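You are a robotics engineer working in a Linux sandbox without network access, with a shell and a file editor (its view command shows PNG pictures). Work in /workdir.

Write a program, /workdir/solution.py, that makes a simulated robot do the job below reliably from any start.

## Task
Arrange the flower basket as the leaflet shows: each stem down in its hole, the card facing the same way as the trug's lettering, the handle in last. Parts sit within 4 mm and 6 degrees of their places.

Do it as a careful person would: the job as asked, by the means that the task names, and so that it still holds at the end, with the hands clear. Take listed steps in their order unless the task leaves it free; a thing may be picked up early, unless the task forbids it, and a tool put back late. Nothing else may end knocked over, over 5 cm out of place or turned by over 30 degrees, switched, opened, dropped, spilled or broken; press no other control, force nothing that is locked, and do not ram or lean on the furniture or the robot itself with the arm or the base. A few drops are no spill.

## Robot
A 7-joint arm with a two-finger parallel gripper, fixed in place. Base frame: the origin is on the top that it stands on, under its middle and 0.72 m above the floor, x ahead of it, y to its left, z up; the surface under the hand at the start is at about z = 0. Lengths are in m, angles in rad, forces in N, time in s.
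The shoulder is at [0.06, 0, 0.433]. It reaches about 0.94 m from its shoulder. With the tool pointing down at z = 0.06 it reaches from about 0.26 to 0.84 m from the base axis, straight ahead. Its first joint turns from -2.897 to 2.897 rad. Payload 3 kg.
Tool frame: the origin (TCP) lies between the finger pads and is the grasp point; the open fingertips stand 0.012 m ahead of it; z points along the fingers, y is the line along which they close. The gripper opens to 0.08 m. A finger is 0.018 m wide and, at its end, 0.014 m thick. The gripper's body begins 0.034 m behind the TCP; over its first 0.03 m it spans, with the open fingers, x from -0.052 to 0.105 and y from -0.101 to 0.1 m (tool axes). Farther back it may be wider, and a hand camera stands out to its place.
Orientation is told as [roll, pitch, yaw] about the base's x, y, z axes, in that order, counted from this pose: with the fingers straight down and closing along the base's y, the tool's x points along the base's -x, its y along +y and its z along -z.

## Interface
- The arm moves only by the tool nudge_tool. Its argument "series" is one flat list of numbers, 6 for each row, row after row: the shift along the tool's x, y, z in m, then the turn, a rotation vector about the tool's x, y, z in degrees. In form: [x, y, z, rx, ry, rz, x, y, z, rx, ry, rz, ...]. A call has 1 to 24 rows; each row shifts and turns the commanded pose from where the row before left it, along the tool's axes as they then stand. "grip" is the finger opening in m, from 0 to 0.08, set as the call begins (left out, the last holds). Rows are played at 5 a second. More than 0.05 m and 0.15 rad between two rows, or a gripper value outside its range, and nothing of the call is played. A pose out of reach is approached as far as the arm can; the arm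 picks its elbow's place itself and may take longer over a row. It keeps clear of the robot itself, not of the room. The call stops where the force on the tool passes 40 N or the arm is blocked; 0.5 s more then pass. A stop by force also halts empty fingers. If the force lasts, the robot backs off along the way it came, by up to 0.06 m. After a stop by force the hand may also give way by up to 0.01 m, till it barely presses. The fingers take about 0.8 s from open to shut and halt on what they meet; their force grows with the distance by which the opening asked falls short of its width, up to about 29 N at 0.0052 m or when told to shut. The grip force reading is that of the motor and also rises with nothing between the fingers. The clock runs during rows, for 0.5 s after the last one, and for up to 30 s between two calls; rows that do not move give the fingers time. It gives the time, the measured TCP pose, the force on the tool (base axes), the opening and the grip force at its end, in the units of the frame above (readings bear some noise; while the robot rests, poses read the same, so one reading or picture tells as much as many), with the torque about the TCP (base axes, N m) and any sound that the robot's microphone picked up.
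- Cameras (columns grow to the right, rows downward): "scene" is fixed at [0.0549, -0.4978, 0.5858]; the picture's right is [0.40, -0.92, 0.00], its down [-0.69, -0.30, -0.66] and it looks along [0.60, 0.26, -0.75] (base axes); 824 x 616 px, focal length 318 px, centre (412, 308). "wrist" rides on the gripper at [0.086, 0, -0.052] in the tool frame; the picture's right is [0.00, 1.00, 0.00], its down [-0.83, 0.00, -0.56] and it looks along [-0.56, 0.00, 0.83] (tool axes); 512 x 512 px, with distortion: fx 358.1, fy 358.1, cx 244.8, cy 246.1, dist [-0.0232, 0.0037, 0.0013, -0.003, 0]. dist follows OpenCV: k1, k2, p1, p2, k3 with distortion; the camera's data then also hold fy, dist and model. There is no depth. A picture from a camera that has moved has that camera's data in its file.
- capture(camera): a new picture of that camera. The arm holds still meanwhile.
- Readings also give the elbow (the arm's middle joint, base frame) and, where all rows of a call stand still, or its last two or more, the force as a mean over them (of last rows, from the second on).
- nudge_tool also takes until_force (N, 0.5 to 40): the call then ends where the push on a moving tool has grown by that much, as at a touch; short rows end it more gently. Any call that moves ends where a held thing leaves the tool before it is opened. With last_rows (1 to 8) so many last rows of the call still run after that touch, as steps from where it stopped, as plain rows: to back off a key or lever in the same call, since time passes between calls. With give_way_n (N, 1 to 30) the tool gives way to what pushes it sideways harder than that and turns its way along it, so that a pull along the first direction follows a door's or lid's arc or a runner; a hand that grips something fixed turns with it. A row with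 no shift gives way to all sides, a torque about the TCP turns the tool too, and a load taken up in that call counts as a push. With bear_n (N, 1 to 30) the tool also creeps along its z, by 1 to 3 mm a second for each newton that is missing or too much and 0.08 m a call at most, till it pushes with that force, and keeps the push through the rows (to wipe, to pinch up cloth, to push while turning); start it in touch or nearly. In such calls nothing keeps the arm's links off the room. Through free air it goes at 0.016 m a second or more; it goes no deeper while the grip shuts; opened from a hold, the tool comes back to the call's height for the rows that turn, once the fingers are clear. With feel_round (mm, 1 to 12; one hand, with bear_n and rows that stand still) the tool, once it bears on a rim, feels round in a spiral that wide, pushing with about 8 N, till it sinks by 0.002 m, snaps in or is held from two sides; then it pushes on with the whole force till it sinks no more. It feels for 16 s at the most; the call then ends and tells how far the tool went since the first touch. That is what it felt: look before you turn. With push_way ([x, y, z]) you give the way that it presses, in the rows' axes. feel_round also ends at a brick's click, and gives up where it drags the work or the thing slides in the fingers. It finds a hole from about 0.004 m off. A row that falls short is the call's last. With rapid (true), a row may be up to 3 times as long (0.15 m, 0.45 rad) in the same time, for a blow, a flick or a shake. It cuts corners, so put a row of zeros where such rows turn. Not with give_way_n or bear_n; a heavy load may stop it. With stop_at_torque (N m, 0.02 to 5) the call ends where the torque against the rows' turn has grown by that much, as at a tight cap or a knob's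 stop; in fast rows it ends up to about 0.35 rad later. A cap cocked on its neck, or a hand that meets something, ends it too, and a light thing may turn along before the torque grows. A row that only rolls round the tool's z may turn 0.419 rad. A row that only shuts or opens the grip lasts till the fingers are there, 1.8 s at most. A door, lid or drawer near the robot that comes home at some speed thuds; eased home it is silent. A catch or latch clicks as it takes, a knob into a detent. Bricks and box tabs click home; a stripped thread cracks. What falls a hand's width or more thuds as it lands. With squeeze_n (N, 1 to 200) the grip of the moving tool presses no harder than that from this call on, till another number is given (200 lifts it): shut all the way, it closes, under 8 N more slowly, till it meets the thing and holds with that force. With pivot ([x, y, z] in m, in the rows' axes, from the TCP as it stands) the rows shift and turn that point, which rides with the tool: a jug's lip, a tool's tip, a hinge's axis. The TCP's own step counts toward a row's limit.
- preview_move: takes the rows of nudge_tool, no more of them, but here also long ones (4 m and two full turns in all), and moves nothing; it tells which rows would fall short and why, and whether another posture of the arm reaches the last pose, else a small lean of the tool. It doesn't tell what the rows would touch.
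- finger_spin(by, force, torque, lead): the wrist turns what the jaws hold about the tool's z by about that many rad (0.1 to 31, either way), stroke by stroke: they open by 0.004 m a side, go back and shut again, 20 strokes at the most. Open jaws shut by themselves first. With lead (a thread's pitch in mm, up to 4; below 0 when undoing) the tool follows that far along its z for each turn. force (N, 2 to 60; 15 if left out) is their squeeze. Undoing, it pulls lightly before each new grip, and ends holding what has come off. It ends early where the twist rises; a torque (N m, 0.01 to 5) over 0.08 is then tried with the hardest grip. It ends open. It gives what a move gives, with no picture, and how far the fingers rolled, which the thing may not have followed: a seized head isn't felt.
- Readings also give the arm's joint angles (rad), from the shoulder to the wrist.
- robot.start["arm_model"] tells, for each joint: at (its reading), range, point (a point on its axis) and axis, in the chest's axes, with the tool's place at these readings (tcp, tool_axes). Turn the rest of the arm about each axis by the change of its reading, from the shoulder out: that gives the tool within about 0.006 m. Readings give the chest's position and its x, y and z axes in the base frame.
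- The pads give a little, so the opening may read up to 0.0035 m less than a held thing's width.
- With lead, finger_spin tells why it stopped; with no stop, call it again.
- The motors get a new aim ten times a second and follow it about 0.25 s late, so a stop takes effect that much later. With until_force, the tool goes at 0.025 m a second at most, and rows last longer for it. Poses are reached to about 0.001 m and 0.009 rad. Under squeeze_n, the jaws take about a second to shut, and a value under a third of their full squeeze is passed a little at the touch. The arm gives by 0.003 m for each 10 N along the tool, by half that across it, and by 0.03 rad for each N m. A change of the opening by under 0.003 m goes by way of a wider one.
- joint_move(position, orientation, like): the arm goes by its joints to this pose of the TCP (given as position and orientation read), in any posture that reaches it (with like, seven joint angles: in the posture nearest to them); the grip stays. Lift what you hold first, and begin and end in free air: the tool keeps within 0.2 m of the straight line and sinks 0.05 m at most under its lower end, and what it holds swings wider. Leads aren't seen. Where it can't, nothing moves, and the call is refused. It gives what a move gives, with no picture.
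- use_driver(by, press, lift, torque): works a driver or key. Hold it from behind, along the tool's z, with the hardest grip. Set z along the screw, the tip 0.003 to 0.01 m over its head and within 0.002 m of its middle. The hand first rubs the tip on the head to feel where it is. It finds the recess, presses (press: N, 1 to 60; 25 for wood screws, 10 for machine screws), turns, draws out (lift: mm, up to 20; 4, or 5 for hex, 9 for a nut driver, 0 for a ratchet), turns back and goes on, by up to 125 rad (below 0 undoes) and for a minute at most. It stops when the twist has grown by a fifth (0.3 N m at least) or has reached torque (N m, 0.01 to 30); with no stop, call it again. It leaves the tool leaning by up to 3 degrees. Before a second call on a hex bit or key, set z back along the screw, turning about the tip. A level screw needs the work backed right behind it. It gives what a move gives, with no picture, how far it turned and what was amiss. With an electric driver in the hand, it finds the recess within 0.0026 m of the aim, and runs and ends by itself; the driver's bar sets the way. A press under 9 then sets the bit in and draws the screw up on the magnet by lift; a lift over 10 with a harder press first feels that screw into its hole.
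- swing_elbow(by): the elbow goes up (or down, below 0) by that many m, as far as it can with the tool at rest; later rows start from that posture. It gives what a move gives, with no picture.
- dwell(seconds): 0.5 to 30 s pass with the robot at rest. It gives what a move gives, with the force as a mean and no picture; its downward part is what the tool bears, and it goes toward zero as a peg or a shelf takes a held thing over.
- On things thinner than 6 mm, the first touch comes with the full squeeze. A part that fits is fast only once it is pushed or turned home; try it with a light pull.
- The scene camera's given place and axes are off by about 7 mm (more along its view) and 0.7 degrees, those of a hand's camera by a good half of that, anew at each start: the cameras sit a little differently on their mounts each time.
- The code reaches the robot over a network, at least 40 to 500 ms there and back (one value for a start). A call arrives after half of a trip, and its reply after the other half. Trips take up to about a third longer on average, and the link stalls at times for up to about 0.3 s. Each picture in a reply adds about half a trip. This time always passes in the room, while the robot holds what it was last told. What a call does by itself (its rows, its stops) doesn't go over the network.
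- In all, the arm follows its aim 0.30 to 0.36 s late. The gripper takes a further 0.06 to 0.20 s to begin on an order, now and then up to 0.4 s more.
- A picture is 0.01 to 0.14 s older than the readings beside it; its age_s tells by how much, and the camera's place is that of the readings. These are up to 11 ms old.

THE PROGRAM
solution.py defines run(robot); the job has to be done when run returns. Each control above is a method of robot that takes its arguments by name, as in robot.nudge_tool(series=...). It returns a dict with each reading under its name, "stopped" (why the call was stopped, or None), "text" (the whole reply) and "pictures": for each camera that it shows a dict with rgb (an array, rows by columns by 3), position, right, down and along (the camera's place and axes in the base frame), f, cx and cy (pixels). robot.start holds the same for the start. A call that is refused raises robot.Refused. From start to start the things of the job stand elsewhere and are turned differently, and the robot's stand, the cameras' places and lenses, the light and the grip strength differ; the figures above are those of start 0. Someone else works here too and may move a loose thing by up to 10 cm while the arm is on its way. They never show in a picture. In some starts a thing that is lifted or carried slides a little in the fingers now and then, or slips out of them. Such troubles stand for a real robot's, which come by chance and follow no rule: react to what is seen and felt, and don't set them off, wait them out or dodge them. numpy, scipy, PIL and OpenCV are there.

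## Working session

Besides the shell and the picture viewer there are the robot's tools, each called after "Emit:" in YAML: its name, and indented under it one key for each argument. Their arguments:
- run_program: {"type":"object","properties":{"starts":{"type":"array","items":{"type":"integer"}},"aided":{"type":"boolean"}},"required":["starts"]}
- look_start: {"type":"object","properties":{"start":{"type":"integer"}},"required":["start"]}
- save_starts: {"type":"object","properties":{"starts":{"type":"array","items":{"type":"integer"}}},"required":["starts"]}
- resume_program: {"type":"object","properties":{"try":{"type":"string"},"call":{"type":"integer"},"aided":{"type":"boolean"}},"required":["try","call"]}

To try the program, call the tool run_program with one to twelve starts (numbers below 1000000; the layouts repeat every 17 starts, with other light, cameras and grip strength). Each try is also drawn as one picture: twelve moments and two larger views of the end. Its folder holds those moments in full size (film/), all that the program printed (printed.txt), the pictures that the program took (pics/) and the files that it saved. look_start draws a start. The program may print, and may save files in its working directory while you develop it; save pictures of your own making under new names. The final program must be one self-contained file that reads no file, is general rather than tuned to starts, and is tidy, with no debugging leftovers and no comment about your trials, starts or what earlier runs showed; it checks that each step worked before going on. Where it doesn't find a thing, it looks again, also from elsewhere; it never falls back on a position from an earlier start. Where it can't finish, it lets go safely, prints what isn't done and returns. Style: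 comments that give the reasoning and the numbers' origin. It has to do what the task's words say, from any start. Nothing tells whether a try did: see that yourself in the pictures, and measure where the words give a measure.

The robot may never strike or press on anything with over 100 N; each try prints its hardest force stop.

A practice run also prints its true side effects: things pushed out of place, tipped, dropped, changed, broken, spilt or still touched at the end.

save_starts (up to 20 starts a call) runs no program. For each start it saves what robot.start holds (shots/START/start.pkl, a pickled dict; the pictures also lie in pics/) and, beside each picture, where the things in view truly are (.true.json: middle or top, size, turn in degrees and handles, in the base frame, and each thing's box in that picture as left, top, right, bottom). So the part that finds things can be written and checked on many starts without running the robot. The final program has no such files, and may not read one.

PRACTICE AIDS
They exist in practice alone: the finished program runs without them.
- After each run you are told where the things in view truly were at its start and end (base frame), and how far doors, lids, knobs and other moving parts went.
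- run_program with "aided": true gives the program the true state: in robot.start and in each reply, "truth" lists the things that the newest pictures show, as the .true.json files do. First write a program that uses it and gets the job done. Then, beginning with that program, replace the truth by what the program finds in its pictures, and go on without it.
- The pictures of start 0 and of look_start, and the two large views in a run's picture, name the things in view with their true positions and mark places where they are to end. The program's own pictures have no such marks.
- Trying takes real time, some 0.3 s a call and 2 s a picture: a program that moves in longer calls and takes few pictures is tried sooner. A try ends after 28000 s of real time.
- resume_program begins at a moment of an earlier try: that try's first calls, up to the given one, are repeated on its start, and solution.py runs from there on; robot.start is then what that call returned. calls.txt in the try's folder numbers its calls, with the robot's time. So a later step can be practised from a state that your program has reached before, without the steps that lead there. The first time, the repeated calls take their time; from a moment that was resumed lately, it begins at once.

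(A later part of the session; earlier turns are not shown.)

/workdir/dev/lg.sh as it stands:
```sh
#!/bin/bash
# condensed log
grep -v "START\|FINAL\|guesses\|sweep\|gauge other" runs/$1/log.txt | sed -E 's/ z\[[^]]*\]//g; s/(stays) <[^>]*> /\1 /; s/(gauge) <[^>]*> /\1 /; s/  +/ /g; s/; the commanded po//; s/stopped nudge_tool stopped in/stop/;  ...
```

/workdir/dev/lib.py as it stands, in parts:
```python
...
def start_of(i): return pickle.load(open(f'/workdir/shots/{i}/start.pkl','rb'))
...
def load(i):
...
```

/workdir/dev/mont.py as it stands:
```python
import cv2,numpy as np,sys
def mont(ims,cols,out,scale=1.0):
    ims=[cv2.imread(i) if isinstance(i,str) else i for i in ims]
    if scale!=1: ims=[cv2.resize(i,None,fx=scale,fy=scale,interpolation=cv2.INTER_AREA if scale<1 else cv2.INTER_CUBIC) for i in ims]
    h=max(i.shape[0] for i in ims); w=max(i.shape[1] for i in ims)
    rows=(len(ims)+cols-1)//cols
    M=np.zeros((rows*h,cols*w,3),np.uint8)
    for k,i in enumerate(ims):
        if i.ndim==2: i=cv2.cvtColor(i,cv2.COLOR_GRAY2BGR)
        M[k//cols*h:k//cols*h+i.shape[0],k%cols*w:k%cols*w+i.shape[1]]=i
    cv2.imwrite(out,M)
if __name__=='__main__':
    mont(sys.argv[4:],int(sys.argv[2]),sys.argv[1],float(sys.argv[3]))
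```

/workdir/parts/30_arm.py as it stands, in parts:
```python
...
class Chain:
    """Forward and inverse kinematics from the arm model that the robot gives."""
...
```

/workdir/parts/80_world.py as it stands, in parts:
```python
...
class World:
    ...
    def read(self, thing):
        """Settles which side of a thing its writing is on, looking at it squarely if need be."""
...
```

View /workdir/runs/014_start17/film.png

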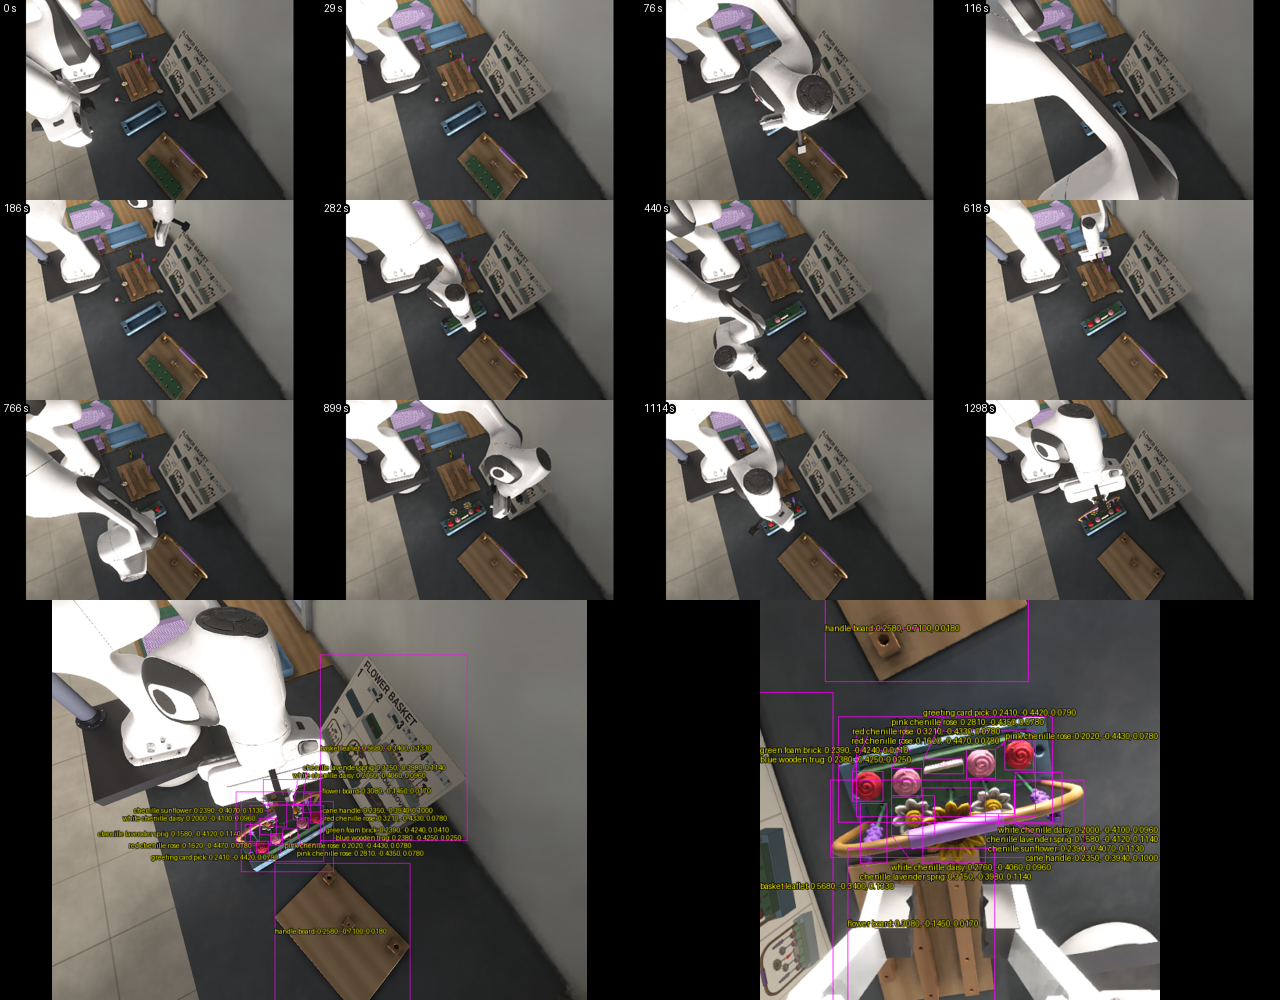

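```bash
cd /workdir && export OMP_NUM_THREADS=1; sed -n 21,80p dev/lib.py; python3 - <<'EOF'
exec(open('/workdir/dev/lib.py').read())
D=pickle.load(open('runs/014_start17/end.pkl','rb'))
for p in D['pics'][-14:]:
    t=[t for t in p['truth'] if 'cane' in t['name']][0]
    print(p['call'],p['tool'][:3,3],t['centre'],t.get('tilt'),t['yaw'])
EOF
sed -n 478,494p runs/014_start17/calls.txt | cut -c1-260
```

```text
def bgr(p): return np.ascontiguousarray(p.rgb[...,::-1])
def crop(im,c,r,z=1):
    M=np.array([[z,0,r*z-c[0]*z],[0,z,r*z-c[1]*z]],float); return cv2.warpAffine(im,M,(int(2*r*z),int(2*r*z)),flags=cv2.INTER_CUBIC)
def cload(i):
    pics,T=load(i); pics[0].camera.error=pickle.load(open('/workdir/dev/cal.pkl','rb'))[i]; return pics,T
def rect(p,frame,u,v,xr,yr,res,grid=0.01,gain=1.0):
    """plane through frame's origin spanned by local axes u,v"""
    X,Y=np.meshgrid(np.arange(xr[0],xr[1],res),np.arange(yr[1],yr[0],-res))
    P=carry(frame,X[...,None]*np.array(u,float)+Y[...,None]*np.array(v,float))
    im=cv2.remap(bgr(p),p.pixels(P).astype(np.float32),None,cv2.INTER_CUBIC)
    im=np.clip(im*gain,0,255).astype(np.uint8)
    if grid:
        for x in np.arange(np.ceil(xr[0]/grid),xr[1]/grid):
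            c=int(round((x*grid-xr[0])/res)); cv2.line(im,(c,0),(c,5),(0,255,255))
            if x%2==0: cv2.putText(im,'%d'%round(x*grid*1000),(c-10,15),0,0.3,(0,255,255))
            for y in np.arange(np.ceil(yr[0]/grid),yr[1]/grid):
                r=int(round((yr[1]-y*grid)/res)); im[min(r,im.shape[0]-1),min(c,im.shape[1]-1)]=(0,255,255)
        for y in np.arange(np.ceil(yr[0]/grid),yr[1]/grid):
            r=int(round((yr[1]-y*grid)/res)); cv2.line(im,(0,r),(5,r),(0,255,255))
            if y%2==0: cv2.putText(im,'%d'%round(y*grid*1000),(6,r+3),0,0.3,(0,255,255))
    return im
KN={'trug':TRUG,'brick':BRICK,'flower board':RACK,'handle board':BOARD,'leaflet':LEAFLET,'cane':HANDLE,'card':CARD,'red':RED_ROSE,'pink':PINK_ROSE,'daisy':DAISY,'sunfl':SUNFLOWER,'laven':LAVENDER}
MID={'trug':(0,0,.025),'brick':(0,0,.029),'flower board':(0,0,.017),'handle board':(0,0,.018),'leaflet':(0,.0965,.133),'cane':(0,0,.101),'card':(0,0,.037),'red':(0,0,.036),'pink':(0,0,.036),'daisy':(0,0,.054),'sunfl':(0,0,.071),'laven':(0,0,.0725)}
def terr(T,n,th):
    c=carry(th.frame,MID[n]); L=[t for t in T if n in t['name'] or ('board' in n and 'board' in t['name'])]
    if not L: return None,None
    t=min(L,key=lambda t:norm(c-t['centre'])); return c-t['centre'],t
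PAL={'blue':(255,100,0),'green':(0,200,0),'wood':(40,90,140),'yellow':(0,255,255),'purple':(255,0,160),'pink':(200,150,255),'red':(0,0,255),'pale':(255,255,255)}
def maskim(p):
    im=np.zeros(p.rgb.shape,np.float32)
    for k,c in PAL.items():
        m=p.mask(k)[...,None]/255.; im=im*(1-m)+m*np.array(c)
    return (im*(p.clear[...,None]>0)).astype(np.uint8)
def draw(im,p,th,col=(0,255,255)):
    pts,_,_=outline(th.kind.parts,th.frame,p)
    for x,y in p.pixels(pts):
        if 0<=x<im.shape[1]-1 and 0<=y<im.shape[0]-1: im[int(round(y)),int(round(x))]=col
    return im
KINDS={k.name:k for k in KN.values()}
def rload(d,name='world.pkl'):
    d=d if '/' in d else '/workdir/runs/'+d
    W=pickle.load(open(d+'/'+name,'rb')); cam=Camera(); cam.error=W['error']; cam.balance=W['balance']; pics=[]
    files=sorted(glob.glob(d+'/pics/*_wrist.png'),key=lambda f:int(os.path.basename(f).split('_')[0]))
    for m,f in zip(W['pics'],files[1:]):
        j=json.load(open(f[:-3]+'json')); j['rgb']=cv2.imread(f)[...,::-1]
        p=Picture(j,cam); p.__dict__.update(m); blank_fingers(p,p.tool,p.width); pics.append(p)
    W['things']=[Thing(KINDS[n],f) for n,f in W['things']]
    return pics,W
def zoom(p,th,size=250,margin=1.25,mask=False,gain=1.0,col=(0,255,255),pts=None):
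    px=p.pixels(th.points if pts is None else pts); c=(px.min(0)+px.max(0))/2; r=min(max((px.max(0)-px.min(0)).max()/2*margin,15),300); z=size/2/r
    M=np.array([[z,0,size/2-c[0]*z],[0,z,size/2-c[1]*z]]); im=cv2.warpAffine(maskim(p) if mask else np.clip(bgr(p)*gain,0,255).astype(np.uint8),M,(size,size),flags=cv2.INTER_CUBIC)
    q=p.pixels(outline(th.kind.parts,th.frame,p)[0])@M[:,:2].T+M[:,2]
    for x,y in q: cv2.circle(im,(int(round(x)),int(round(y))),0,col,-1)
    cv2.putText(im,str(getattr(p,'call','')),(2,12),0,0.4,(255,255,255))
    return im
class FakeEyes: pass
def rworld(run,name='world.pkl'):
    pics,W=rload(run,name); st=start_of(int(run.split('start')[1])%17)
    class R: start=st
    arm=Arm(R); arm.joints=W['joints']; arm.tool=arm.aim=arm.chain.forward(arm.joints[None])[0]
475 [ 0.3436 -0.6819  0.259 ] [0.324, -0.689, 0.109] 0 -72.0
483 [ 0.2917 -0.3739  0.3767] [0.291, -0.375, 0.283] 0 -174.0
487 [ 0.2387 -0.4245  0.2673] [0.237, -0.418, 0.174] 4 -174.0
532 [ 0.2928 -0.3711  0.3752] [0.289, -0.353, 0.285] 12 -174.0
536 [ 0.2393 -0.4243  0.2659] [0.236, -0.402, 0.177] 15 -175.0
548 [ 0.2557 -0.5481  0.2588] [0.235, -0.394, 0.1] 13 -174.0
550 [ 0.2442 -0.4363  0.3099] [0.235, -0.394, 0.1] 13 -174.0
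552 [ 0.3258 -0.4456  0.2453] [0.235, -0.394, 0.1] 13 -174.0
555 [ 0.3583 -0.4856  0.1974] [0.235, -0.394, 0.1] 13 -174.0
557 [ 0.1448 -0.5192  0.2206] [0.235, -0.394, 0.1] 13 -174.0
559 [ 0.3981 -0.4457  0.2157] [0.235, -0.394, 0.1] 13 -174.0
561 [ 0.2671 -0.5093  0.2394] [0.235, -0.394, 0.1] 13 -174.0
563 [ 0.2564 -0.5469  0.2591] [0.235, -0.394, 0.1] 13 -174.0
565 [ 0.2434 -0.4356  0.3095] [0.235, -0.394, 0.1] 13 -174.0
478 1150.1 s nudge_tool
479 1150.3 s capture
480 1153.0 s nudge_tool
481 1154.3 s joint_move
482 1156.2 s nudge_tool
483 1156.4 s capture
484 1159.2 s nudge_tool
485 1160.5 s nudge_tool
486 1161.8 s nudge_tool
487 1163.0 s nudge_tool
488 1164.3 s nudge_tool
489 1167.1 s nudge_tool
490 1168.3 s nudge_tool
491 1169.6 s nudge_tool
492 1170.9 s nudge_tool
493 1172.2 s nudge_tool
494 1173.5 s nudge_tool
```

```bash
cd /workdir && for k in 17 24 28 35; do echo == $k; grep "\] gauge <\|\] above\|\] felt" runs/014_start$k/log.txt | sed -E 's/ z\[[^]]*\]//g; s/(gauge) <[^>]*> /\1 /; s/  +/ /g; s/\[ ?-?0\.[0-9]+ +-?0\.[0-9]+ +-?0\.[0-9]+ *\] err/err/' | cut -c1-130 | head -42; done; sed -n 523,534p runs/014_start17/calls.txt
```

```text
== 17
[110|265|74] gauge <brick err[-0. 0. 0.5] dtilt0 dyaw-0.4> [ 0. 0. -0.4] [-0.1 0.2 -0.1] 0.0535
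[117|274|75] above <brick err[ 0.1 0.6 -0.1] dtilt0 dyaw-0.4>
[119|282|75] felt <brick err[ 0.4 0.1 -0. ] dtilt0 dyaw-0.4> [-1. -0.4] depth 37 of 0.038 [-0.3 -0.8 -0.2]
[138|322|80] gauge <card err[-0.1 0.5 -2.1] dtilt-2 dyaw0.7> [0.4 0. 1.8] [ 0.1 -0.4 -0.2] 0.0397
[141|328|81] above <card err[ 0.1 1. -1.9] dtilt-1 dyaw0.6>
[143|334|81] felt <card err[-0.5 0.7 -1.8] dtilt-1 dyaw0.6> [-0.4 0.2] depth 27.8 of 0.028 [-0.5 -0.4 -0.3]
[164|381|90] gauge <pink rose err[ 0.2 -0.1 -0.1] dtilt-2> [ 3.5 -0.2 0.9] [ 0. -0. -0.2] 0.0133
[171|390|91] above <pink rose err[-0.4 -0.3 0.3] dtilt-2>
[173|397|91] felt <pink rose err[-0.3 -0.3 -0.1] dtilt-2> [ 1.3 -0.6] depth 28.1 of 0.028 [ 0. -0.2 3. ]
[210|488|104] gauge <pink rose err[0.7 0.5 0.6] dtilt-0> [ 0. -0.2 0. ] [ 0.4 -0. -0.6] 0.0135
[217|498|105] above <pink rose err[0.8 0.2 0.6] dtilt-1>
[218|502|105] felt <pink rose err[0.8 0.6 0.2] dtilt-1> [ 0.3 -0.1] depth 1.82 of 0.028 [0. 0.3 0.9]
[220|504|105] above <pink rose err[ 0.5 0.2 -0.1] dtilt-1>
[222|510|105] felt <pink rose err[ 0.6 -0.1 0.3] dtilt-1> [-3. -0.9] depth 27.7 of 0.028 [ 0.6 -0.3 1.3]
[248|572|114] gauge <red rose err[ 1.4 1. -0.9] dtilt-3> [ 0.7 -0.1 0.5] [-0.1 0. 0. ] 0.0134
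[255|582|115] above <red rose err[ 0.8 0.3 -0.7] dtilt-3>
[257|589|115] felt <red rose err[ 1.1 0.3 -1.1] dtilt-3> [ 0.3 -0.3] depth 27.1 of 0.028 [-0.2 -0.7 -1. ]
[296|690|133] gauge <red rose err[ 2. -0.2 0.8] dtilt-2> [ 1.1 -0.1 1.1] [-0.1 -0. 0.1] 0.0134
[302|699|134] above <red rose err[ 2.2 -1. 1.2] dtilt-2>
[304|706|134] felt <red rose err[ 1.9 -1.2 1.2] dtilt-2> [ 0.7 -0.3] depth 26.8 of 0.028 [0. 0.2 0.6]
[326|758|140] gauge <daisy err[ 0.5 -0.4 0.4] dtilt0> [ 0.4 -0.1 0.2] [-0. -0. 0.1] 0.018
[333|768|140] above <daisy err[ 0.3 0.1 -0.1] dtilt0>
[335|775|140] felt <daisy err[-0. -0.5 0.2] dtilt-1> [ 0.2 -1.2] depth 27.8 of 0.028 [ 0.1 -0.7 1.4]
[373|873|159] gauge <daisy err[ 0.3 -1.6 0.2] dtilt-1> [ 0.9 -0.1 1.3] [-0. 0.2 0. ] 0.0178
[380|884|159] above <daisy err[ 1. -0.6 -0.5] dtilt-1>
[382|890|159] felt <daisy err[ 1. -0.6 -0.2] dtilt-1> [-0.1 -0.2] depth 28.2 of 0.028 [-0.4 0.6 0.4]
[400|937|167] gauge <sunflower err[-0.3 0.5 0.8] dtilt0> [ 0. 0. -0.] [ 0. -0. 0.] 0.0242
[406|946|167] above <sunflower err[-0.4 0. 0.7] dtilt0>
[408|953|167] felt <sunflower err[-0.2 0.6 0.5] dtilt0> [-0.3 0.2] depth 27.5 of 0.028 [ 0.5 -0.5 2.2]
[426|1016|197] gauge <lavender err[0.1 0.6 0.1] dtilt0> [0.1 0.1 0.4] [ 0.1 0.3 -0.1] 0.0083
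[433|1027|198] above <lavender err[-0.1 0.6 -0.4] dtilt-1>
[435|1033|198] felt <lavender err[ 0.2 0.1 -0.2] dtilt-1> [-0.5 -0.3] depth 28.7 of 0.028 [-0.3 -0.6 0.7]
[451|1080|215] gauge <lavender err[-2. 0.4 0.5] dtilt-1> [-0. 0.2 -0. ] [-0.1 0.2 -0. ] 0.0084
[458|1090|216] above <lavender err[-1.6 -0.1 0.2] dtilt-1>
[460|1097|216] felt <lavender err[-1.5 0. 0.5] dtilt-1> [0.4 0.6] depth 28 of 0.028 [-1.3 0.1 2.6]
[483|1150|230] gauge <handle err[-0.6 0.1 0.5] dtilt0 dyaw179.6> [ 0.8 -0.1 -0.7] [0.1 0.2 0.1] 0.0137
[492|1164|232] above <handle err[ 0.7 -7. -0.2] dtilt-4 dyaw179.6>
[493|1167|232] felt <handle err[ 1.2 -7.4 -0.4] dtilt-5 dyaw179.7> [-0.7 0.1] depth 0.44 of 0.028 [ 1. -0.6 0.8]
[499|1175|232] above <handle err[ 1.3 -7.5 -0.5] dtilt-5 dyaw179.5>
[500|1178|232] felt <handle err[ 1.6 -7.8 -0.6] dtilt-5 dyaw179.7> [1.7 0.3] depth 0.642 of 0.028 [ 0.8 -1.1 0.1]
[506|1185|232] above <handle err[ 1.2 -8.2 -0. ] dtilt-5 dyaw179.6>
[507|1188|232] felt <handle err[ 1.2 -8.6 -0.9] dtilt-6 dyaw179.7> [ 1.1 -0.9] depth 0.941 of 0.028 [0.1 0.4 0.4]
== 24
[129|303|95] gauge <brick err[-0.9 0.4 0.1] dtilt1 dyaw179.8> [ 0.2 0.4 -0.4] [-0.5 -0.1 -0.3] 0.0535
[136|312|95] above <brick err[-1. 0.4 0.7] dtilt-1 dyaw-179.7>
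[138|319|95] felt <brick err[-0.7 -0.1 0.4] dtilt-1 dyaw-179.7> [-0.9 0.6] depth 36.6 of 0.038 [0. 0.4 0.3]
[162|371|104] gauge <card err[-0.6 0.5 0.6] dtilt-1 dyaw-0.1> [-0.6 -0. -0.1] [ 0.3 -0.9 0.3] 0.0397
[169|379|105] above <card err[-0.9 0.3 -0. ] dtilt-1 dyaw-0.2>
[171|386|105] felt <card err[ 0.3 -0.2 0.6] dtilt-1 dyaw-0.2> [0.6 0.5] depth 27.4 of 0.028 [0.2 0.1 0.2]
[210|472|122] gauge <pink rose err[ 0.2 -0.5 -0.3] dtilt0> [0.3 0.1 0.3] [-0.2 -0. 0.2] 0.0137
[214|478|123] above <pink rose err[-0. -0.5 0.2] dtilt0>
[216|485|123] felt <pink rose err[-0.7 0.2 -0.4] dtilt0> [ 0.3 -0.6] depth 27.4 of 0.028 [ 0.2 -0.7 0. ]
[271|609|147] gauge <pink rose err[ 0.4 -0. -0.9] dtilt-1> [ 0.6 -0.1 0.6] [ 0.2 0.1 -0.2] 0.0135
[278|618|148] above <pink rose err[-0.1 0.2 -0. ] dtilt-1>
[280|625|148] felt <pink rose err[-0.6 -0.4 -0.9] dtilt-1> [0. 0.6] depth 27.9 of 0.028 [ 0.1 -3.9 1.6]
[294|656|154] gauge <red rose err[-0.4 0.6 -0.4] dtilt-0> [-0. 0. -0.] [-0.1 0. 0.3] 0.014
[303|677|157] above <red rose err[ 0.1 0.6 -0.9] dtilt-1>
[305|684|157] felt <red rose err[ 0.6 0.6 -0. ] dtilt-1> [-0.5 0.7] depth 28 of 0.028 [ 0.1 -0.5 0.5]
== 28
[122|288|80] gauge <brick err[ 0.4 -0.6 0.3] dtilt1 dyaw0.4> [ 0. 0.3 -0.4] [-0.8 0.2 -0.1] 0.0535
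[129|297|80] above <brick err[ 0.6 -0.8 -0.1] dtilt-1 dyaw-0.4>
[131|304|80] felt <brick err[ 1. 0.1 -0.2] dtilt-1 dyaw0.5> [-0.3 0.5] depth 37.2 of 0.038 [ 1.4 -1.2 1.6]
[151|349|86] gauge <card err[ 0.2 -0.2 -0.1] dtilt-1 dyaw0.4> [-0.7 0.2 -0.6] [-0.4 -0.6 -0.2] 0.0394
[156|356|87] above <card err[ 0.2 -0.3 0.3] dtilt-1 dyaw0.3>
[158|363|87] felt <card err[ 0.8 -0.1 0.1] dtilt-1 dyaw0.3> [-0. 1.] depth 27.9 of 0.028 [-0.6 0.5 -0.1]
[195|440|101] gauge <pink rose err[ 0. -0.6 -0.3] dtilt0> [0.3 0. 0.3] [-0.1 0.1 0.1] 0.014
[202|449|102] above <pink rose err[-0. -0.5 -0.6] dtilt0>
[203|452|102] felt <pink rose err[-0.4 -0.4 -0. ] dtilt0> [ 0.5 -0.3] depth 2.04 of 0.028 [-1.2 0. 0. ]
[206|456|102] above <pink rose err[-0. -0.3 -0.3] dtilt0>
[208|462|102] felt <pink rose err[-0.6 0. -0.3] dtilt0> [-2.7 0.1] depth 27.3 of 0.028 [0.4 0.4 0.5]
[241|542|114] gauge <pink rose err[ 0.7 -0.5 0.2] dtilt0> [ 0.3 -0.1 0.3] [ 0.3 -0. -0.3] 0.0136
[248|552|115] above <pink rose err[ 0.2 0.3 -0.3] dtilt0>
[250|559|115] felt <pink rose err[ 0. -0. 0.] dtilt0> [1. 0.4] depth 28 of 0.028 [-0.9 -0.2 -0.8]
[269|600|121] gauge <red rose err[ 0.2 0.5 -0.4] dtilt0> [-0. 0. -0.] [-0. -0. 0.] 0.0136
[272|605|121] above <red rose err[-0.5 0.5 -1. ] dtilt0>
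[274|612|122] felt <red rose err[-0. -0.1 -0.7] dtilt0> [-0.2 -0.7] depth 28.7 of 0.028 [ 0.2 0.8 -0.1]
[308|693|134] gauge <red rose err[0.4 0.1 0.8] dtilt0> [-0.8 -0.2 -0.2] [-0.1 0. 0. ] 0.0136
[319|716|139] gauge <red rose err[-0.3 -0.5 1.3] dtilt0> [0. 0.3 0. ] [-0.2 -0.1 0.5] 0.0136
[325|724|140] above <red rose err[ 0.2 -0. 0.8] dtilt0>
[327|731|140] felt <red rose err[-0.2 -0.3 0.9] dtilt0> [1. 0.5] depth 27.1 of 0.028 [ 0. 0.5 -1.2]
[360|812|157] gauge <daisy err[ 1. -0.2 0.4] dtilt0> [1.7 0.2 1.7] [-0.8 0.8 0.7] 0.018
[367|822|157] above <daisy err[ 0.1 0.1 -0.4] dtilt0>
[369|828|157] felt <daisy err[ 0.9 -0.2 -0.1] dtilt0> [1.1 0.3] depth 28.1 of 0.028 [-0.2 0.2 -0.8]
[404|913|174] gauge <daisy err[ 0.6 -0.7 0.8] dtilt1> [ 1.1 -0.1 1.6] [ 0.1 0.5 -0.1] 0.0182
[411|924|174] above <daisy err[0.3 0. 0.9] dtilt-1>
[413|930|174] felt <daisy err[ 0.2 -0.2 0.4] dtilt0> [ 0.1 -0.2] depth 27.6 of 0.028 [-0.4 0.7 0.9]
[1014|2293|421] gauge <card err[ 1. -0.2 -0.9] dtilt1 dyaw0.9> [-0. 0.4 0. ] [-1. -0.2 -0.6] 0.002
[1018|2300|423] above <card err[ 1. -0.9 -0.9] dtilt-1 dyaw0.3>
[1020|2306|423] felt <card err[ 0.5 0.1 -0.1] dtilt-1 dyaw0.3> [-0.6 0.4] depth 28.1 of 0.028 [-0.8 0.9 0.3]
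[1058|2396|441] gauge <sunflower err[-0. -0.8 0.6] dtilt0> [1.4 0. 1.4] [-0.1 -0. 0.1] 0.0246
[1076|2432|449] gauge <sunflower err[-22.4 11.3 -4.8] dtilt-24> [-0.3 0.3 -0.3] [ 0. 0. -0.] 0.0246
[1084|2443|450] above <sunflower err[-32.8 -0.1 -9.8] dtilt-32>
[1086|2450|450] felt <sunflower err[-33.4 -0.3 -9.9] dtilt-32> [0.4 0. ] depth 26.8 of 0.028 [ 0.2 0.2 -0.3]
[1588|3577|656] gauge <sunflower err[ 0.8 -0.2 0.7] dtilt-1> [ 0.6 -0.1 0.6] [ 0.1 -0. -0.2] 0.0243
[1604|3606|662] gauge <sunflower err[ 0.3 -0.8 0.7] dtilt-1> [-0. -0.2 0. ] [-0.1 -0. 0. ] 0.0243
[1612|3617|664] above <sunflower err[ 0.2 -0.3 0.7] dtilt-1>
[1614|3624|664] felt <sunflower err[0.6 0.1 0.3] dtilt-1> [0.8 0.4] depth 26.6 of 0.028 [-0.4 0.7 0.1]
[1630|3675|688] gauge <lavender err[-0.1 -0.1 -0.7] dtilt0> [ 0. -0.2 1.2] [0.1 0.2 0. ] 0.0085
[1633|3681|689] felt <lavender err[ 0.9 -0.1 -0.4] dtilt-1> [-0.6 1.5] depth -2.84 of 0.028 [ 0. -0.4 1.2]
[1635|3683|689] felt <lavender err[ 0.1 -0.5 -0.5] dtilt-1> [0.1 0.7] depth -2.74 of 0.028 [-0.6 0.6 1.1]
[1637|3685|689] felt <lavender err[ 0.9 -0.4 -0.4] dtilt-1> [1. 0.7] depth -2.84 of 0.028 [-0.9 0.7 0.4]
== 35
[149|369|121] gauge <brick err[-0.3 -0.1 -1.4] dtilt-1 dyaw-179.7> [ 0. 0. -0.2] [-0.1 0.3 -0.2] 0.0536
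[156|378|121] above <brick err[ 0.3 0.6 -1.5] dtilt-1 dyaw-179.7>
[158|385|121] felt <brick err[-0.1 0.5 -0.7] dtilt-1 dyaw-179.7> [-1. -0.8] depth 38.7 of 0.038 [ 1.1 -0.1 -0.3]
523 1218.4 s nudge_tool
524 1219.5 s nudge_tool
525 1221.0 s nudge_tool
526 1224.4 s nudge_tool
527 1229.2 s nudge_tool
528 1229.4 s capture
529 1232.2 s nudge_tool
530 1233.4 s joint_move
531 1235.5 s nudge_tool
532 1235.7 s capture
533 1238.2 s nudge_tool
534 1239.5 s nudge_tool
```

```bash
cd /workdir && dev/lg.sh 014_start24 200 | awk '/PLAN pink rose in hole 2/{f=1} f' | grep -v "stays\|present\|gauge\|stem end\|above\|felt" | head -64 | cut -c1-190
```

```text
[178|396|107] PLAN pink rose in hole 2 of the front row inf None None
[178|396|110] LAY ANEW <pink rose [0.211 0.338 0.015] err[-0.6 -0.6 0. ] dtilt-0> -90/w30/z63/o46 1.28
[184|411|110] reached <pink rose [0.211 0.339 0.015] err[-0.8 -0. 0.1] dtilt0> [ 0.1 -0. -0.6] [-0.4 0.1 0. ]
[185|413|110] gripped 0.0138 0.03
[197|441|117] settle <pink rose [0.06 0.529 0.015] err[-0.9 0.2 -0. ] dtilt0> 2 0.709 0.96 [ 0.8 0.59 -0.01 0.66 0.88 0.63 0.88]
[197|441|119] PLAN pink rose in hole 2 of the front row 0.831 <pink rose [0.06 0.529 0.015] err[-0.9 0.2 -0. ] dtilt0> 45/w30/z63/o46
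[203|459|121] reached <pink rose [0.06 0.529 0.015] err[-0.7 0.3 -0. ] dtilt0> [-0.4 -0.9 -0.8] [ 0.2 -0.3 -1. ]
[204|460|121] gripped 0.0137 0.03
[221|493|124] PLAN pink rose in hole 4 of the front row inf None None
[221|493|125] LAY ANEW <pink rose [0.183 0.134 0.015] err[-0.4 0.2 0.1] dtilt-0> -119/w18/z63/o47R 4.16
[228|509|126] reached <pink rose [0.183 0.134 0.015] err[-0.1 0.2 0.2] dtilt-0> [-0.2 -0.3 -1. ] [ 0.2 -0.2 0.3]
[229|510|126] no grip 0
[231|514|126] MISHAP the fingers did not get the pink rose
[242|534|131] settle <pink rose [0.181 0.117 0.015] err[-0.4 -0.1 -0. ] dtilt0> 2 0.711 0.965 [0.79 0.62 0.1 0.89 0.76 0.88]
[242|534|131] PLAN pink rose in hole 4 of the front row inf None None
[242|534|135] LAY ANEW <pink rose [0.181 0.117 0.015] err[-0.4 -0.1 -0. ] dtilt0> 120/w4/z34/o20R 1.91
[248|551|136] reached <pink rose [0.181 0.117 0.015] err[ 0.1 0.1 -0.1] dtilt-0> [-0.6 0.2 -0.4] [0.6 0.5 1.3]
[249|552|136] gripped 0.0012 0.004
[262|585|142] settle <pink rose [0.04 0.517 0.01 ] err[-0.7 0.5 -0.1] dtilt-1> 2 0.66 0.728 [ 0.43 0.11 -0.02 0.48 0.41 0.64 0.46]
[262|585|144] PLAN pink rose in hole 4 of the front row 0.627 <pink rose [0.04 0.517 0.01 ] err[-0.7 0.5 -0.1] dtilt-1> 45/w30/z63/o46
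[267|597|145] reached <pink rose [0.04 0.516 0.01 ] err[-0.6 0.1 -0. ] dtilt-1> [-0.5 -0.4 -0.8] [0. 0.5 0.2]
[268|599|145] gripped 0.0135 0.03
[285|633|152] PLAN red rose in hole 1 of the front row 1.88 <red rose [0.163 0.524 0.015] err[-0.1 0.4 -0. ] dtilt0> 65/w30/z63/o46
[291|652|153] reached <red rose [0.163 0.524 0.015] err[-0.4 0.3 -0. ] dtilt0> [ 0.1 0.4 -0. ] [ 0.1 -0.9 -0.1]
[292|653|153] gripped 0.014 0.03
[296|660|155] REFUSED joint_move it found no way there; nothing moved {'position': array([0.436, 0.075, 0.29 ]), 'orientation': array([-0.013, -1.134, 0.797]), 'like': array([ 0.146, -0.26 ,
[311|696|159] PLAN red rose in hole 5 of the front row inf None None
[311|696|160] LAY ANEW <red rose [0.247 0.537 0.023] err[ 0.2 0.5 -0.1] dtilt0> rim/w18/z63/o34R 2.28
[316|709|161] POSTURE off [-0.25 0. 0.24 -0. 0.02 -0. -0.02]
[320|718|161] reached <red rose [0.247 0.536 0.023] err[ 0.3 0.3 -0.1] dtilt0> [-0.3 -0.7 -0.3] [-0.8 -0.1 -0.3]
[321|719|161] SOUND ['heard: thud']
[321|719|161] no grip 0
[323|724|161] MISHAP the fingers did not get the red rose
[331|740|166] settle <red rose [0.249 0.539 0.016] err[ 0.6 -0.2 -2.3] dtilt-4> 2 0.763 0.75 [ 0.58 0.25 -0.02 0.57 0.54 0.55]
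[331|740|167] PLAN red rose in hole 5 of the front row inf None None
[331|740|168] LAY ANEW <red rose [0.249 0.539 0.016] err[ 0.6 -0.2 -2.3] dtilt-4> rim/w18/z63/o34R 2.68
[336|751|168] reached <red rose [0.251 0.539 0.016] err[ 3.2 0. -1.9] dtilt-4> [-0.7 0.1 0.1] [-0.3 -0.2 0.3]
[337|753|168] no grip 0
[339|757|168] MISHAP the fingers did not get the red rose
[348|773|173] settle <red rose [0.247 0.537 0.023] err[-0.9 -0.2 -0. ] dtilt0> 2 0.711 0.937 [0.74 0.59 0.06 0.37 0.86]
[348|773|173] PLAN red rose in hole 5 of the front row inf None None
[348|773|175] LAY ANEW <red rose [0.247 0.537 0.023] err[-0.9 -0.2 -0. ] dtilt0> rim/w18/z63/o34R 2.23
[354|786|175] reached <red rose [0.247 0.537 0.023] err[-1.1 0.2 -0. ] dtilt-0> [-0.3 -0.1 -0.6] [ 0. 0.2 -0.3]
[355|787|175] stop row 1: the held thing left the toolse is now the measured one [0.4, -0.6, 0.9]
[355|787|175] SOUND ['heard: thud']
[355|787|175] no grip 0.0002
[357|791|175] MISHAP the fingers did not get the red rose
[364|803|180] settle <red rose [0.246 0.538 0.023] err[-0.6 -0.1 0. ] dtilt-0> 2 0.747 0.831 [0.58 0.4 0.03 0.18 0.76 0.19 0.76]
[364|803|180] PLAN red rose in hole 5 of the front row inf None None
[364|803|181] LAY ANEW <red rose [0.246 0.538 0.023] err[-0.6 -0.1 0. ] dtilt-0> rim/w18/z63/o34R 2.32
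[369|816|182] reached <red rose [0.247 0.538 0.023] err[-0.1 0.4 0. ] dtilt0> [-0.5 -0.3 -0.1] [0. 0.4 0. ]
[370|818|182] no grip 0.0001
[372|822|182] MISHAP the fingers did not get the red rose
[379|837|186] settle <red rose [0.252 0.54 0.023] err[-1.2 0.6 1.9] dtilt3> 2 0.786 0.803 [0.55 0.33 0.19 0.5 0.74]
[379|837|187] PLAN red rose in hole 5 of the front row inf None None
[379|837|188] LAY ANEW <red rose [0.252 0.54 0.023] err[-1.2 0.6 1.9] dtilt3> rim/w18/z63/o34R 2.56
[384|849|189] reached <red rose [0.25 0.54 0.023] err[-2.6 0.7 1.7] dtilt3> [0.4 0.1 0.6] [ 0.3 -0.1 0.3]
[385|850|189] stop row 1: the held thing left the toolse is now the measured one [-0.2, -0.5, 0.9]
[385|850|189] no grip 0.0002
[387|854|189] MISHAP the fingers did not get the red rose
[397|873|194] settle <red rose [0.253 0.543 0.018] err[-0.7 0.3 0.2] dtilt-1> 2 0.777 0.9 [0.62 0.69 0.01 0.57 0.83]
[397|873|194] PLAN red rose in hole 5 of the front row inf None None
[397|873|195] LAY ANEW <red rose [0.253 0.543 0.018] err[-0.7 0.3 0.2] dtilt-1> rim/w18/z63/o34R 2.63
[402|886|196] reached <red rose [0.254 0.543 0.018] err[0.1 0.5 0.2] dtilt-1> [-0.3 0.8 0.2] [ 0.5 0.1 -0.9]
```

```bash
cd /workdir && for k in 25 26; do echo == $k; dev/lg.sh 014_start$k 330 | awk '/PLAN (card|brick)/{f=1} f' | grep -v "stays\|present\|gauge\|stem end\|above\|felt" | head -22; done
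```

```text
== 25
[87|182|72] PLAN brick in the trug 0.871 <brick [ 0.348 -0.098 0.037] err[-0.6 0.1 -0. ] dtilt0 dyaw0.6> -12/w54/z54/o80
[96|218|73] reached <brick [ 0.348 -0.098 0.037] err[-0.5 -0. -0. ] dtilt0 dyaw0.5> [-0. 0.5 0.1] [-0.5 0. 0. ]
[97|220|73] gripped 0.0536 0.054
[120|261|80] PLAN card in hole 3 of the front row 0.422 <card [ 0.423 -0.086 0.045] err[-1.6 -0.7 -0. ] dtilt-2 dyaw-1.1> 9/w40/z66/o58
[126|275|82] reached <card [ 0.423 -0.086 0.045] err[-1.6 -0.6 -0.1] dtilt-1 dyaw-0.7> [-0.2 0.5 -0.5] [-0.2 0.4 -0.6]
[127|276|82] gripped 0.0396 0.04
[131|286|85] REFUSED joint_move it found no way there; nothing moved {'position': array([0.36 , 0.253, 0.194]), 'orientation': array([-0. , -0.157, 0.117]), 'like': array([ 1.968, 0.24 , -1.063, 2.785, 0.643, 0.16 , 0.181])}
[134|290|88] REFUSED joint_move it found no way there; nothing moved {'position': array([0.36 , 0.253, 0.194]), 'orientation': array([-0. , -0.157, 0.117]), 'like': array([ 1.968, 0.24 , -1.063, 2.785, 0.643, 0.16 , 0.181])}
[137|296|90] REFUSED joint_move it found no way there; nothing moved {'position': array([0.36 , 0.253, 0.194]), 'orientation': array([-0. , -0.157, 0.117]), 'like': array([ 1.968, 0.24 , -1.063, 2.785, 0.643, 0.16 , 0.181])}
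[139|302|90] MISHAP the arm found no way
[139|302|90] MISHAP there is no room to set the card down as it is held
[139|302|90] MISHAP there is no room to set the card down as it is held
[139|302|90] MISHAP there is no room to set the card down as it is held
[139|302|90] MISHAP there is no room to set the card down as it is held
[139|302|90] MISHAP there is no room to set the card down as it is held
[139|302|90] MISHAP there is no room to set the card down as it is held
[139|302|90] MISHAP there is no room to set the card down as it is held
[139|302|90] MISHAP there is no room to set the card down as it is held
[139|302|90] MISHAP there is no room to set the card down as it is held
[139|302|90] Traceback (most recent call last):
 File "solution.py", line 2753, in run
 job.build()
== 26
[74|150|72] PLAN brick in the trug inf None None
[74|150|93] PLAN brick in the trug 1.6 <brick [ 0.139 -0.246 0.037] err[ 0.5 -0.8 -0. ] dtilt0 dyaw-0.4> 4/w54/z54/o80
[81|195|95] reached <brick [ 0.139 -0.246 0.037] err[ 0.5 -0.7 0. ] dtilt0 dyaw-0.3> [-0.3 1.2 -0.3] [-0.6 0. 0.1]
[82|197|95] gripped 0.0535 0.054
[86|220|112] REFUSED joint_move it found no way there; nothing moved {'position': array([0.396, 0.068, 0.138]), 'orientation': array([-0. , -0.067, -2.298]), 'like': array([ 1.102, 0.326, -0.673, 2.776, 0.808, 0.244, 1.949])}
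[88|223|115] REFUSED joint_move it found no way there; nothing moved {'position': array([0.396, 0.006, 0.169]), 'orientation': array([-0. , -0.067, -2.298]), 'like': array([ 1.253, 0.196, -1.064, 2.86 , 0.507, 0.272, 1.997])}
[90|229|119] REFUSED joint_move it found no way there; nothing moved {'position': array([0.396, 0.006, 0.169]), 'orientation': array([-0. , -0.067, -2.298]), 'like': array([ 1.253, 0.196, -1.064, 2.86 , 0.507, 0.272, 1.997])}
[91|236|119] MISHAP the arm found no way
[91|236|119] MISHAP there is no room to set the brick down as it is held
[91|236|119] MISHAP there is no room to set the brick down as it is held
[91|236|119] MISHAP there is no room to set the brick down as it is held
[91|236|119] MISHAP there is no room to set the brick down as it is held
[91|236|119] MISHAP there is no room to set the brick down as it is held
[91|236|119] MISHAP there is no room to set the brick down as it is held
[91|236|119] MISHAP there is no room to set the brick down as it is held
[91|236|119] MISHAP there is no room to set the brick down as it is held
[91|236|119] MISHAP there is no room to set the brick down as it is held
[91|236|119] Traceback (most recent call last):
 File "solution.py", line 2753, in run
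 job.build()
 ~~~~~~~~~^^
 File "solution.py", line 2648, in build
```

```bash
cd /workdir && export OMP_NUM_THREADS=1; grep -h "REFUSED\|POSTURE" runs/014_*/log.txt | sed -E 's/array//g; s/  +/ /g; s/joint_move//; s/; nothing moved//' | cut -c1-220 | uniq -f1 | head -50; grep -c joint_move runs/014_*/calls.txt; python3 - <<'EOF'
exec(open('/workdir/dev/lib.py').read())
c=Chain(start_of(0)); print(c.low,c.high); print(c.points); print(c.axes)
EOF
```

```text
[241|554|112] REFUSED  it found no way there {'position': ([ 0.043, -0.45 , 0.219]), 'orientation': ([-0. , -0.96 , 0.524]), 'like': ([-1.94 , 0.478, 0.088, 2.073, 0.577, 1.408, -2.716])}
[245|563|113] REFUSED  it found no way there {'position': ([ 0.011, -0.478, 0.441]), 'orientation': ([-0.134, -0.5 , 0.604]), 'like': ([-0.857, -0.076, -0.962, 2.092, 0.373, 1.398, -2.5 ])}
[264|610|121] POSTURE off [-0.21 -0.01 0.21 -0. -0.04 -0. 0.03]
[321|744|139] REFUSED  it found no way there {'position': ([ 0.115, -0.334, 0.256]), 'orientation': ([-0. , -1.134, 1.309]), 'like': ([-1.624, 0.383, 0.06 , 2.17 , 0.232, 1.702, -2.976])}
[353|820|150] REFUSED  it found no way there {'position': ([ 0.043, -0.516, 0.093]), 'orientation': ([ 0.191, -0. , 3.142]), 'like': ([-1.619, 0.608, 0.013, 2.373, 0.01 , -0.03 , 1.524])}
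[31|56|14] POSTURE off [-0.28 0. 0.29 -0. -0.01 0.01 0. ]
[99|228|53] POSTURE off [-0.22 0. 0.22 0. -0.02 -0. 0.01]
[202|479|107] REFUSED  it found no way there {'position': ([ 0.393, -0.338, 0.076]), 'orientation': ([ 0. , 0. , -0.524]), 'like': ([-0.962, 0.599, 0.106, 2.38 , -0.349, 0.175, -0.006])}
[242|582|122] REFUSED  it found no way there {'position': ([ 0.398, -0.064, 0.218]), 'orientation': ([ 0.014, -0.96 , -1.059]), 'like': ([ 1.121, -0.084, -1.029, 2.912, -1.812, 0.936, -3.479])}
[726|1797|327] POSTURE off [ 0.21 -0. -0.21 0. -0.02 -0.01 0.01]
[796|1980|372] POSTURE off [ 0.44 0. -0.44 -0. 0.01 0. -0.01]
[812|2017|377] POSTURE off [-0.48 0. 0.48 0. -0. -0. 0. ]
[862|2139|403] POSTURE off [-0.38 0. 0.39 -0. -0. 0. 0. ]
[875|2167|406] POSTURE off [ 0.15 0. -0.15 -0. -0.01 0.01 0.01]
[894|2213|415] POSTURE off [ 0.18 -0. -0.18 -0. -0.02 0.01 0.01]
[908|2246|419] POSTURE off [-0.26 -0. 0.26 -0. 0. 0. -0. ]
[911|2253|420] POSTURE off [ 0.23 -0. -0.23 -0. 0.01 0. -0.01]
[950|2357|443] POSTURE off [-0.2 0. 0.2 -0. -0.01 0. 0. ]
[960|2383|445] POSTURE off [-0.32 0.01 0.33 -0. -0.03 0.02 0.02]
[981|2442|455] POSTURE off [ 0.15 -0. -0.15 0. -0. -0. -0. ]
[988|2458|458] POSTURE off [ 0.16 -0. -0.16 0. -0.01 0. 0.01]
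[997|2479|461] POSTURE off [ 0.33 0. -0.33 -0. 0.01 0. -0. ]
[1083|2691|497] POSTURE off [ 0.17 -0. -0.18 -0. -0.01 0.01 0.01]
[1129|2811|528] POSTURE off [-0.58 0.01 0.58 -0. -0.01 0. 0.01]
[1186|2972|570] POSTURE off [ 0.42 0. -0.42 -0. 0.01 0. -0.01]
[1203|3010|576] POSTURE off [ 0.16 -0. -0.17 -0. -0.01 0.01 0.01]
[1211|3032|578] POSTURE off [-0.27 0. 0.27 -0. 0. 0. -0. ]
[167|363|98] POSTURE off [ 0.38 -0. -0.38 0. -0. -0.01 0. ]
[198|429|113] POSTURE off [-0.47 0.16 0.15 -0.04 0.17 0.22 -0.34]
[199|432|113] POSTURE off [-1.1 0.5 -0.49 0.03 1.04 1. 0.13]
[206|451|119] REFUSED  it found no way there {'position': ([-0.162, -0.124, 0.89 ]), 'orientation': ([ 0.37 , -0.753, 2.041]), 'like': ([ 2.059, -1.262, 0.318, 1.718, 0.505, 1.769, 0.437])}
[236|519|131] POSTURE off [ 0.25 -0. -0.25 -0. -0.01 0.01 0.01]
[315|691|166] POSTURE off [ 0.16 0. -0.16 -0. -0. 0. 0.01]
[409|880|199] POSTURE off [ 0.23 -0. -0.23 0. -0.01 0. 0.01]
[435|937|210] REFUSED  it found no way there {'position': ([ 0.004, -0.008, 0.944]), 'orientation': ([-1.406, -0.046, -1.565]), 'like': ([ 2.757, -1.515, -0.07 , 2.115, 0.411, 1.208, -1.822])}
[455|980|215] POSTURE off [ 0.32 -0. -0.32 -0. -0.01 0.01 0.01]
[463|996|219] POSTURE off [ 0.35 0. -0.35 -0. 0. 0. -0. ]
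[472|1013|221] REFUSED  it found no way there {'position': ([0.9 , 0.156, 0.258]), 'orientation': ([ 0.508, 0.37 , -2.562]), 'like': ([ 0.311, 1.021, -0.153, 1.106, -0.46 , 0.572, -3.027])}
[536|1152|253] REFUSED  it found no way there {'position': ([ 0.222, -0.4 , 0.298]), 'orientation': ([ 0.408, -0.304, -2.259]), 'like': ([-1.125, 0.015, 0.106, 2.417, 2.596, -0.258, -1.468])}
[540|1162|255] REFUSED  it found no way there {'position': ([ 0.226, -0.461, 0.374]), 'orientation': ([ 0.599, 0.127, -2.419]), 'like': ([-1.315, -0.222, 0.1 , 2.607, 1.007, 0.388, 0.366])}
[544|1170|257] REFUSED  it found no way there {'position': ([ 0.165, -0.482, 0.406]), 'orientation': ([ 0.319, -0.725, -1.721]), 'like': ([-0.982, -0.283, -0.367, 2.792, 0.106, -0.164, 0.11 ])}
[581|1248|274] REFUSED  it found no way there {'position': ([0.655, 0.546, 0.21 ]), 'orientation': ([ 0.067, -0.201, -0.599]), 'like': ([ 0.81 , 1.094, -0.06 , 0.949, -0.155, 1.001, 1.454])}
[622|1339|290] REFUSED  it found no way there {'position': ([-0.025, 0.017, 0.876]), 'orientation': ([-0.2 , -0.679, -2.419]), 'like': ([-2.376, -1.258, -0.03 , 1.813, -0.258, 1.899, -0.077])}
[627|1357|293] POSTURE off [-0.44 0.14 0.07 -0.04 0.36 0.19 -0.26]
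[628|1360|293] POSTURE off [-1.97 0.34 -0.46 -0.11 1.36 1.45 -0.51]
[635|1379|296] POSTURE off [-0.73 0.49 0.28 -0.09 0. 0.32 -0.69]
[735|1590|342] POSTURE off [ 0.18 0. -0.18 0. 0.02 -0. -0.01]
[746|1610|345] POSTURE off [-0.31 -0. 0.31 0. 0.02 -0. -0.02]
[747|1613|345] POSTURE off [-0.62 -0. 0.62 0. 0.01 0. -0.01]
[772|1663|355] REFUSED  it found no way there {'position': ([0.539, 0.678, 0.273]), 'orientation': ([ 0.35 , 0.149, -1.617]), 'like': ([ 0.704, 1.033, 0.501, 1.048, -0.815, 0.931, -3.288])}
runs/014_start17/calls.txt:61
runs/014_start19/calls.txt:9
runs/014_start20/calls.txt:2
runs/014_start22/calls.txt:3
runs/014_start24/calls.txt:72
runs/014_start25/calls.txt:21
runs/014_start26/calls.txt:13
runs/014_start27/calls.txt:11
runs/014_start28/calls.txt:495
runs/014_start35/calls.txt:28
[-2.8623 -1.7279 -2.8623  0.1047 -2.8623 -0.576  -3.6477] [2.8623 1.7279 2.8623 3.0369 2.8623 3.1241 2.0769]
[[ 0.06   -0.0002  0.4329]
 [ 0.06   -0.0002  0.4329]
 [ 0.0511  0.0107  0.7486]
 [ 0.1031 -0.0532  0.7523]
 [ 0.3309 -0.3334  0.5978]
 [ 0.3309 -0.3334  0.5978]
 [ 0.3865 -0.4015  0.4908]]
[[ 0.      0.      1.    ]
 [ 0.774   0.6332  0.    ]
 [-0.0282  0.0346  0.999 ]
 [ 0.7758  0.631   0.0001]
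 [ 0.5151 -0.6332 -0.5777]
 [ 0.7757  0.6311  0.    ]
 [ 0.      0.     -1.    ]]
```

```bash
cd /workdir && sed -n 76,92p runs/014_start26/calls.txt; echo; sed -n 124,140p runs/014_start25/calls.txt; export OMP_NUM_THREADS=1; python3 - <<'EOF'
exec(open('/workdir/dev/lib.py').read())
for k in (25,26):
    D=pickle.load(open(f'runs/014_start{k}/end.pkl','rb'))
    for p in D['pics'][-2:]: print(k,p['call'],p['tool'][:3,3],p['joints'])
    print(D['joints'])
EOF
sed -n 80,90p dev/lib.py
```

```text
76 183.8 s nudge_tool
77 187.5 s joint_move
78 190.2 s nudge_tool
79 190.3 s capture
80 193.4 s nudge_tool
81 195.2 s nudge_tool
82 197.2 s nudge_tool
83 201.0 s nudge_tool
84 219.1 s joint_move
85 220.5 s joint_move
86 223.1 s nudge_tool
87 228.7 s nudge_tool
88 235.8 s nudge_tool
89 240.9 s nudge_tool
90 242.0 s nudge_tool
91 244.4 s nudge_tool
92 246.1 s nudge_tool

124 270.2 s capture
125 273.3 s nudge_tool
126 275.1 s nudge_tool
127 276.4 s nudge_tool
128 279.1 s nudge_tool
129 280.8 s nudge_tool
130 286.0 s nudge_tool
131 288.6 s nudge_tool
132 290.2 s nudge_tool
133 295.0 s nudge_tool
134 296.5 s nudge_tool
135 300.9 s nudge_tool
136 302.5 s nudge_tool
137 308.2 s nudge_tool
138 310.5 s nudge_tool
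139 312.1 s nudge_tool
140 314.6 s nudge_tool
25 120 [0.2851 0.2907 0.1958] [ 1.077  0.148 -0.031  2.578 -0.529  0.845  0.628]
25 124 [ 0.4123 -0.0834  0.1336] [-0.126  0.361  0.154  2.608  1.765 -0.101 -1.529]
[ 1.89   0.23  -1.012  2.759  0.817  0.033 -0.094]
26 74 [0.5737 0.0725 0.2061] [-0.115  0.307  0.211  2.354  0.815  0.482 -1.541]
26 79 [ 0.127  -0.2205  0.1163] [-0.553  0.353 -0.288  2.833  2.096  0.04  -0.349]
[-0.621  0.436  0.785  2.423  2.103 -0.433  0.147]
    arm=Arm(R); arm.joints=W['joints']; arm.tool=arm.aim=arm.chain.forward(arm.joints[None])[0]
    e=FakeEyes(); e.pictures=pics; w=World(arm,e); w.things=W['things']; w.walls=Shape(*W['walls']); w.truth=W['truth']; w.unseen=0.08
    return w
def wpics(run,name='end.pkl'):
    """pictures by call number"""
    d='/workdir/runs/'+run; W=pickle.load(open(d+'/'+name,'rb')); cam=Camera(); cam.error=W['error']; cam.balance=W['balance']; out={}
    files=sorted(glob.glob(d+'/pics/*_wrist.png'),key=lambda f:int(os.path.basename(f).split('_')[0]))[1:]
    js=[json.load(open(f[:-3]+'json')) for f in files]; i=0
    for m in W['pics']:
        eye=carry(m['tool'],(0.086,0,-0.052))
        while i<len(files) and norm(eye-js[i]['position'])>0.004: i+=1
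```

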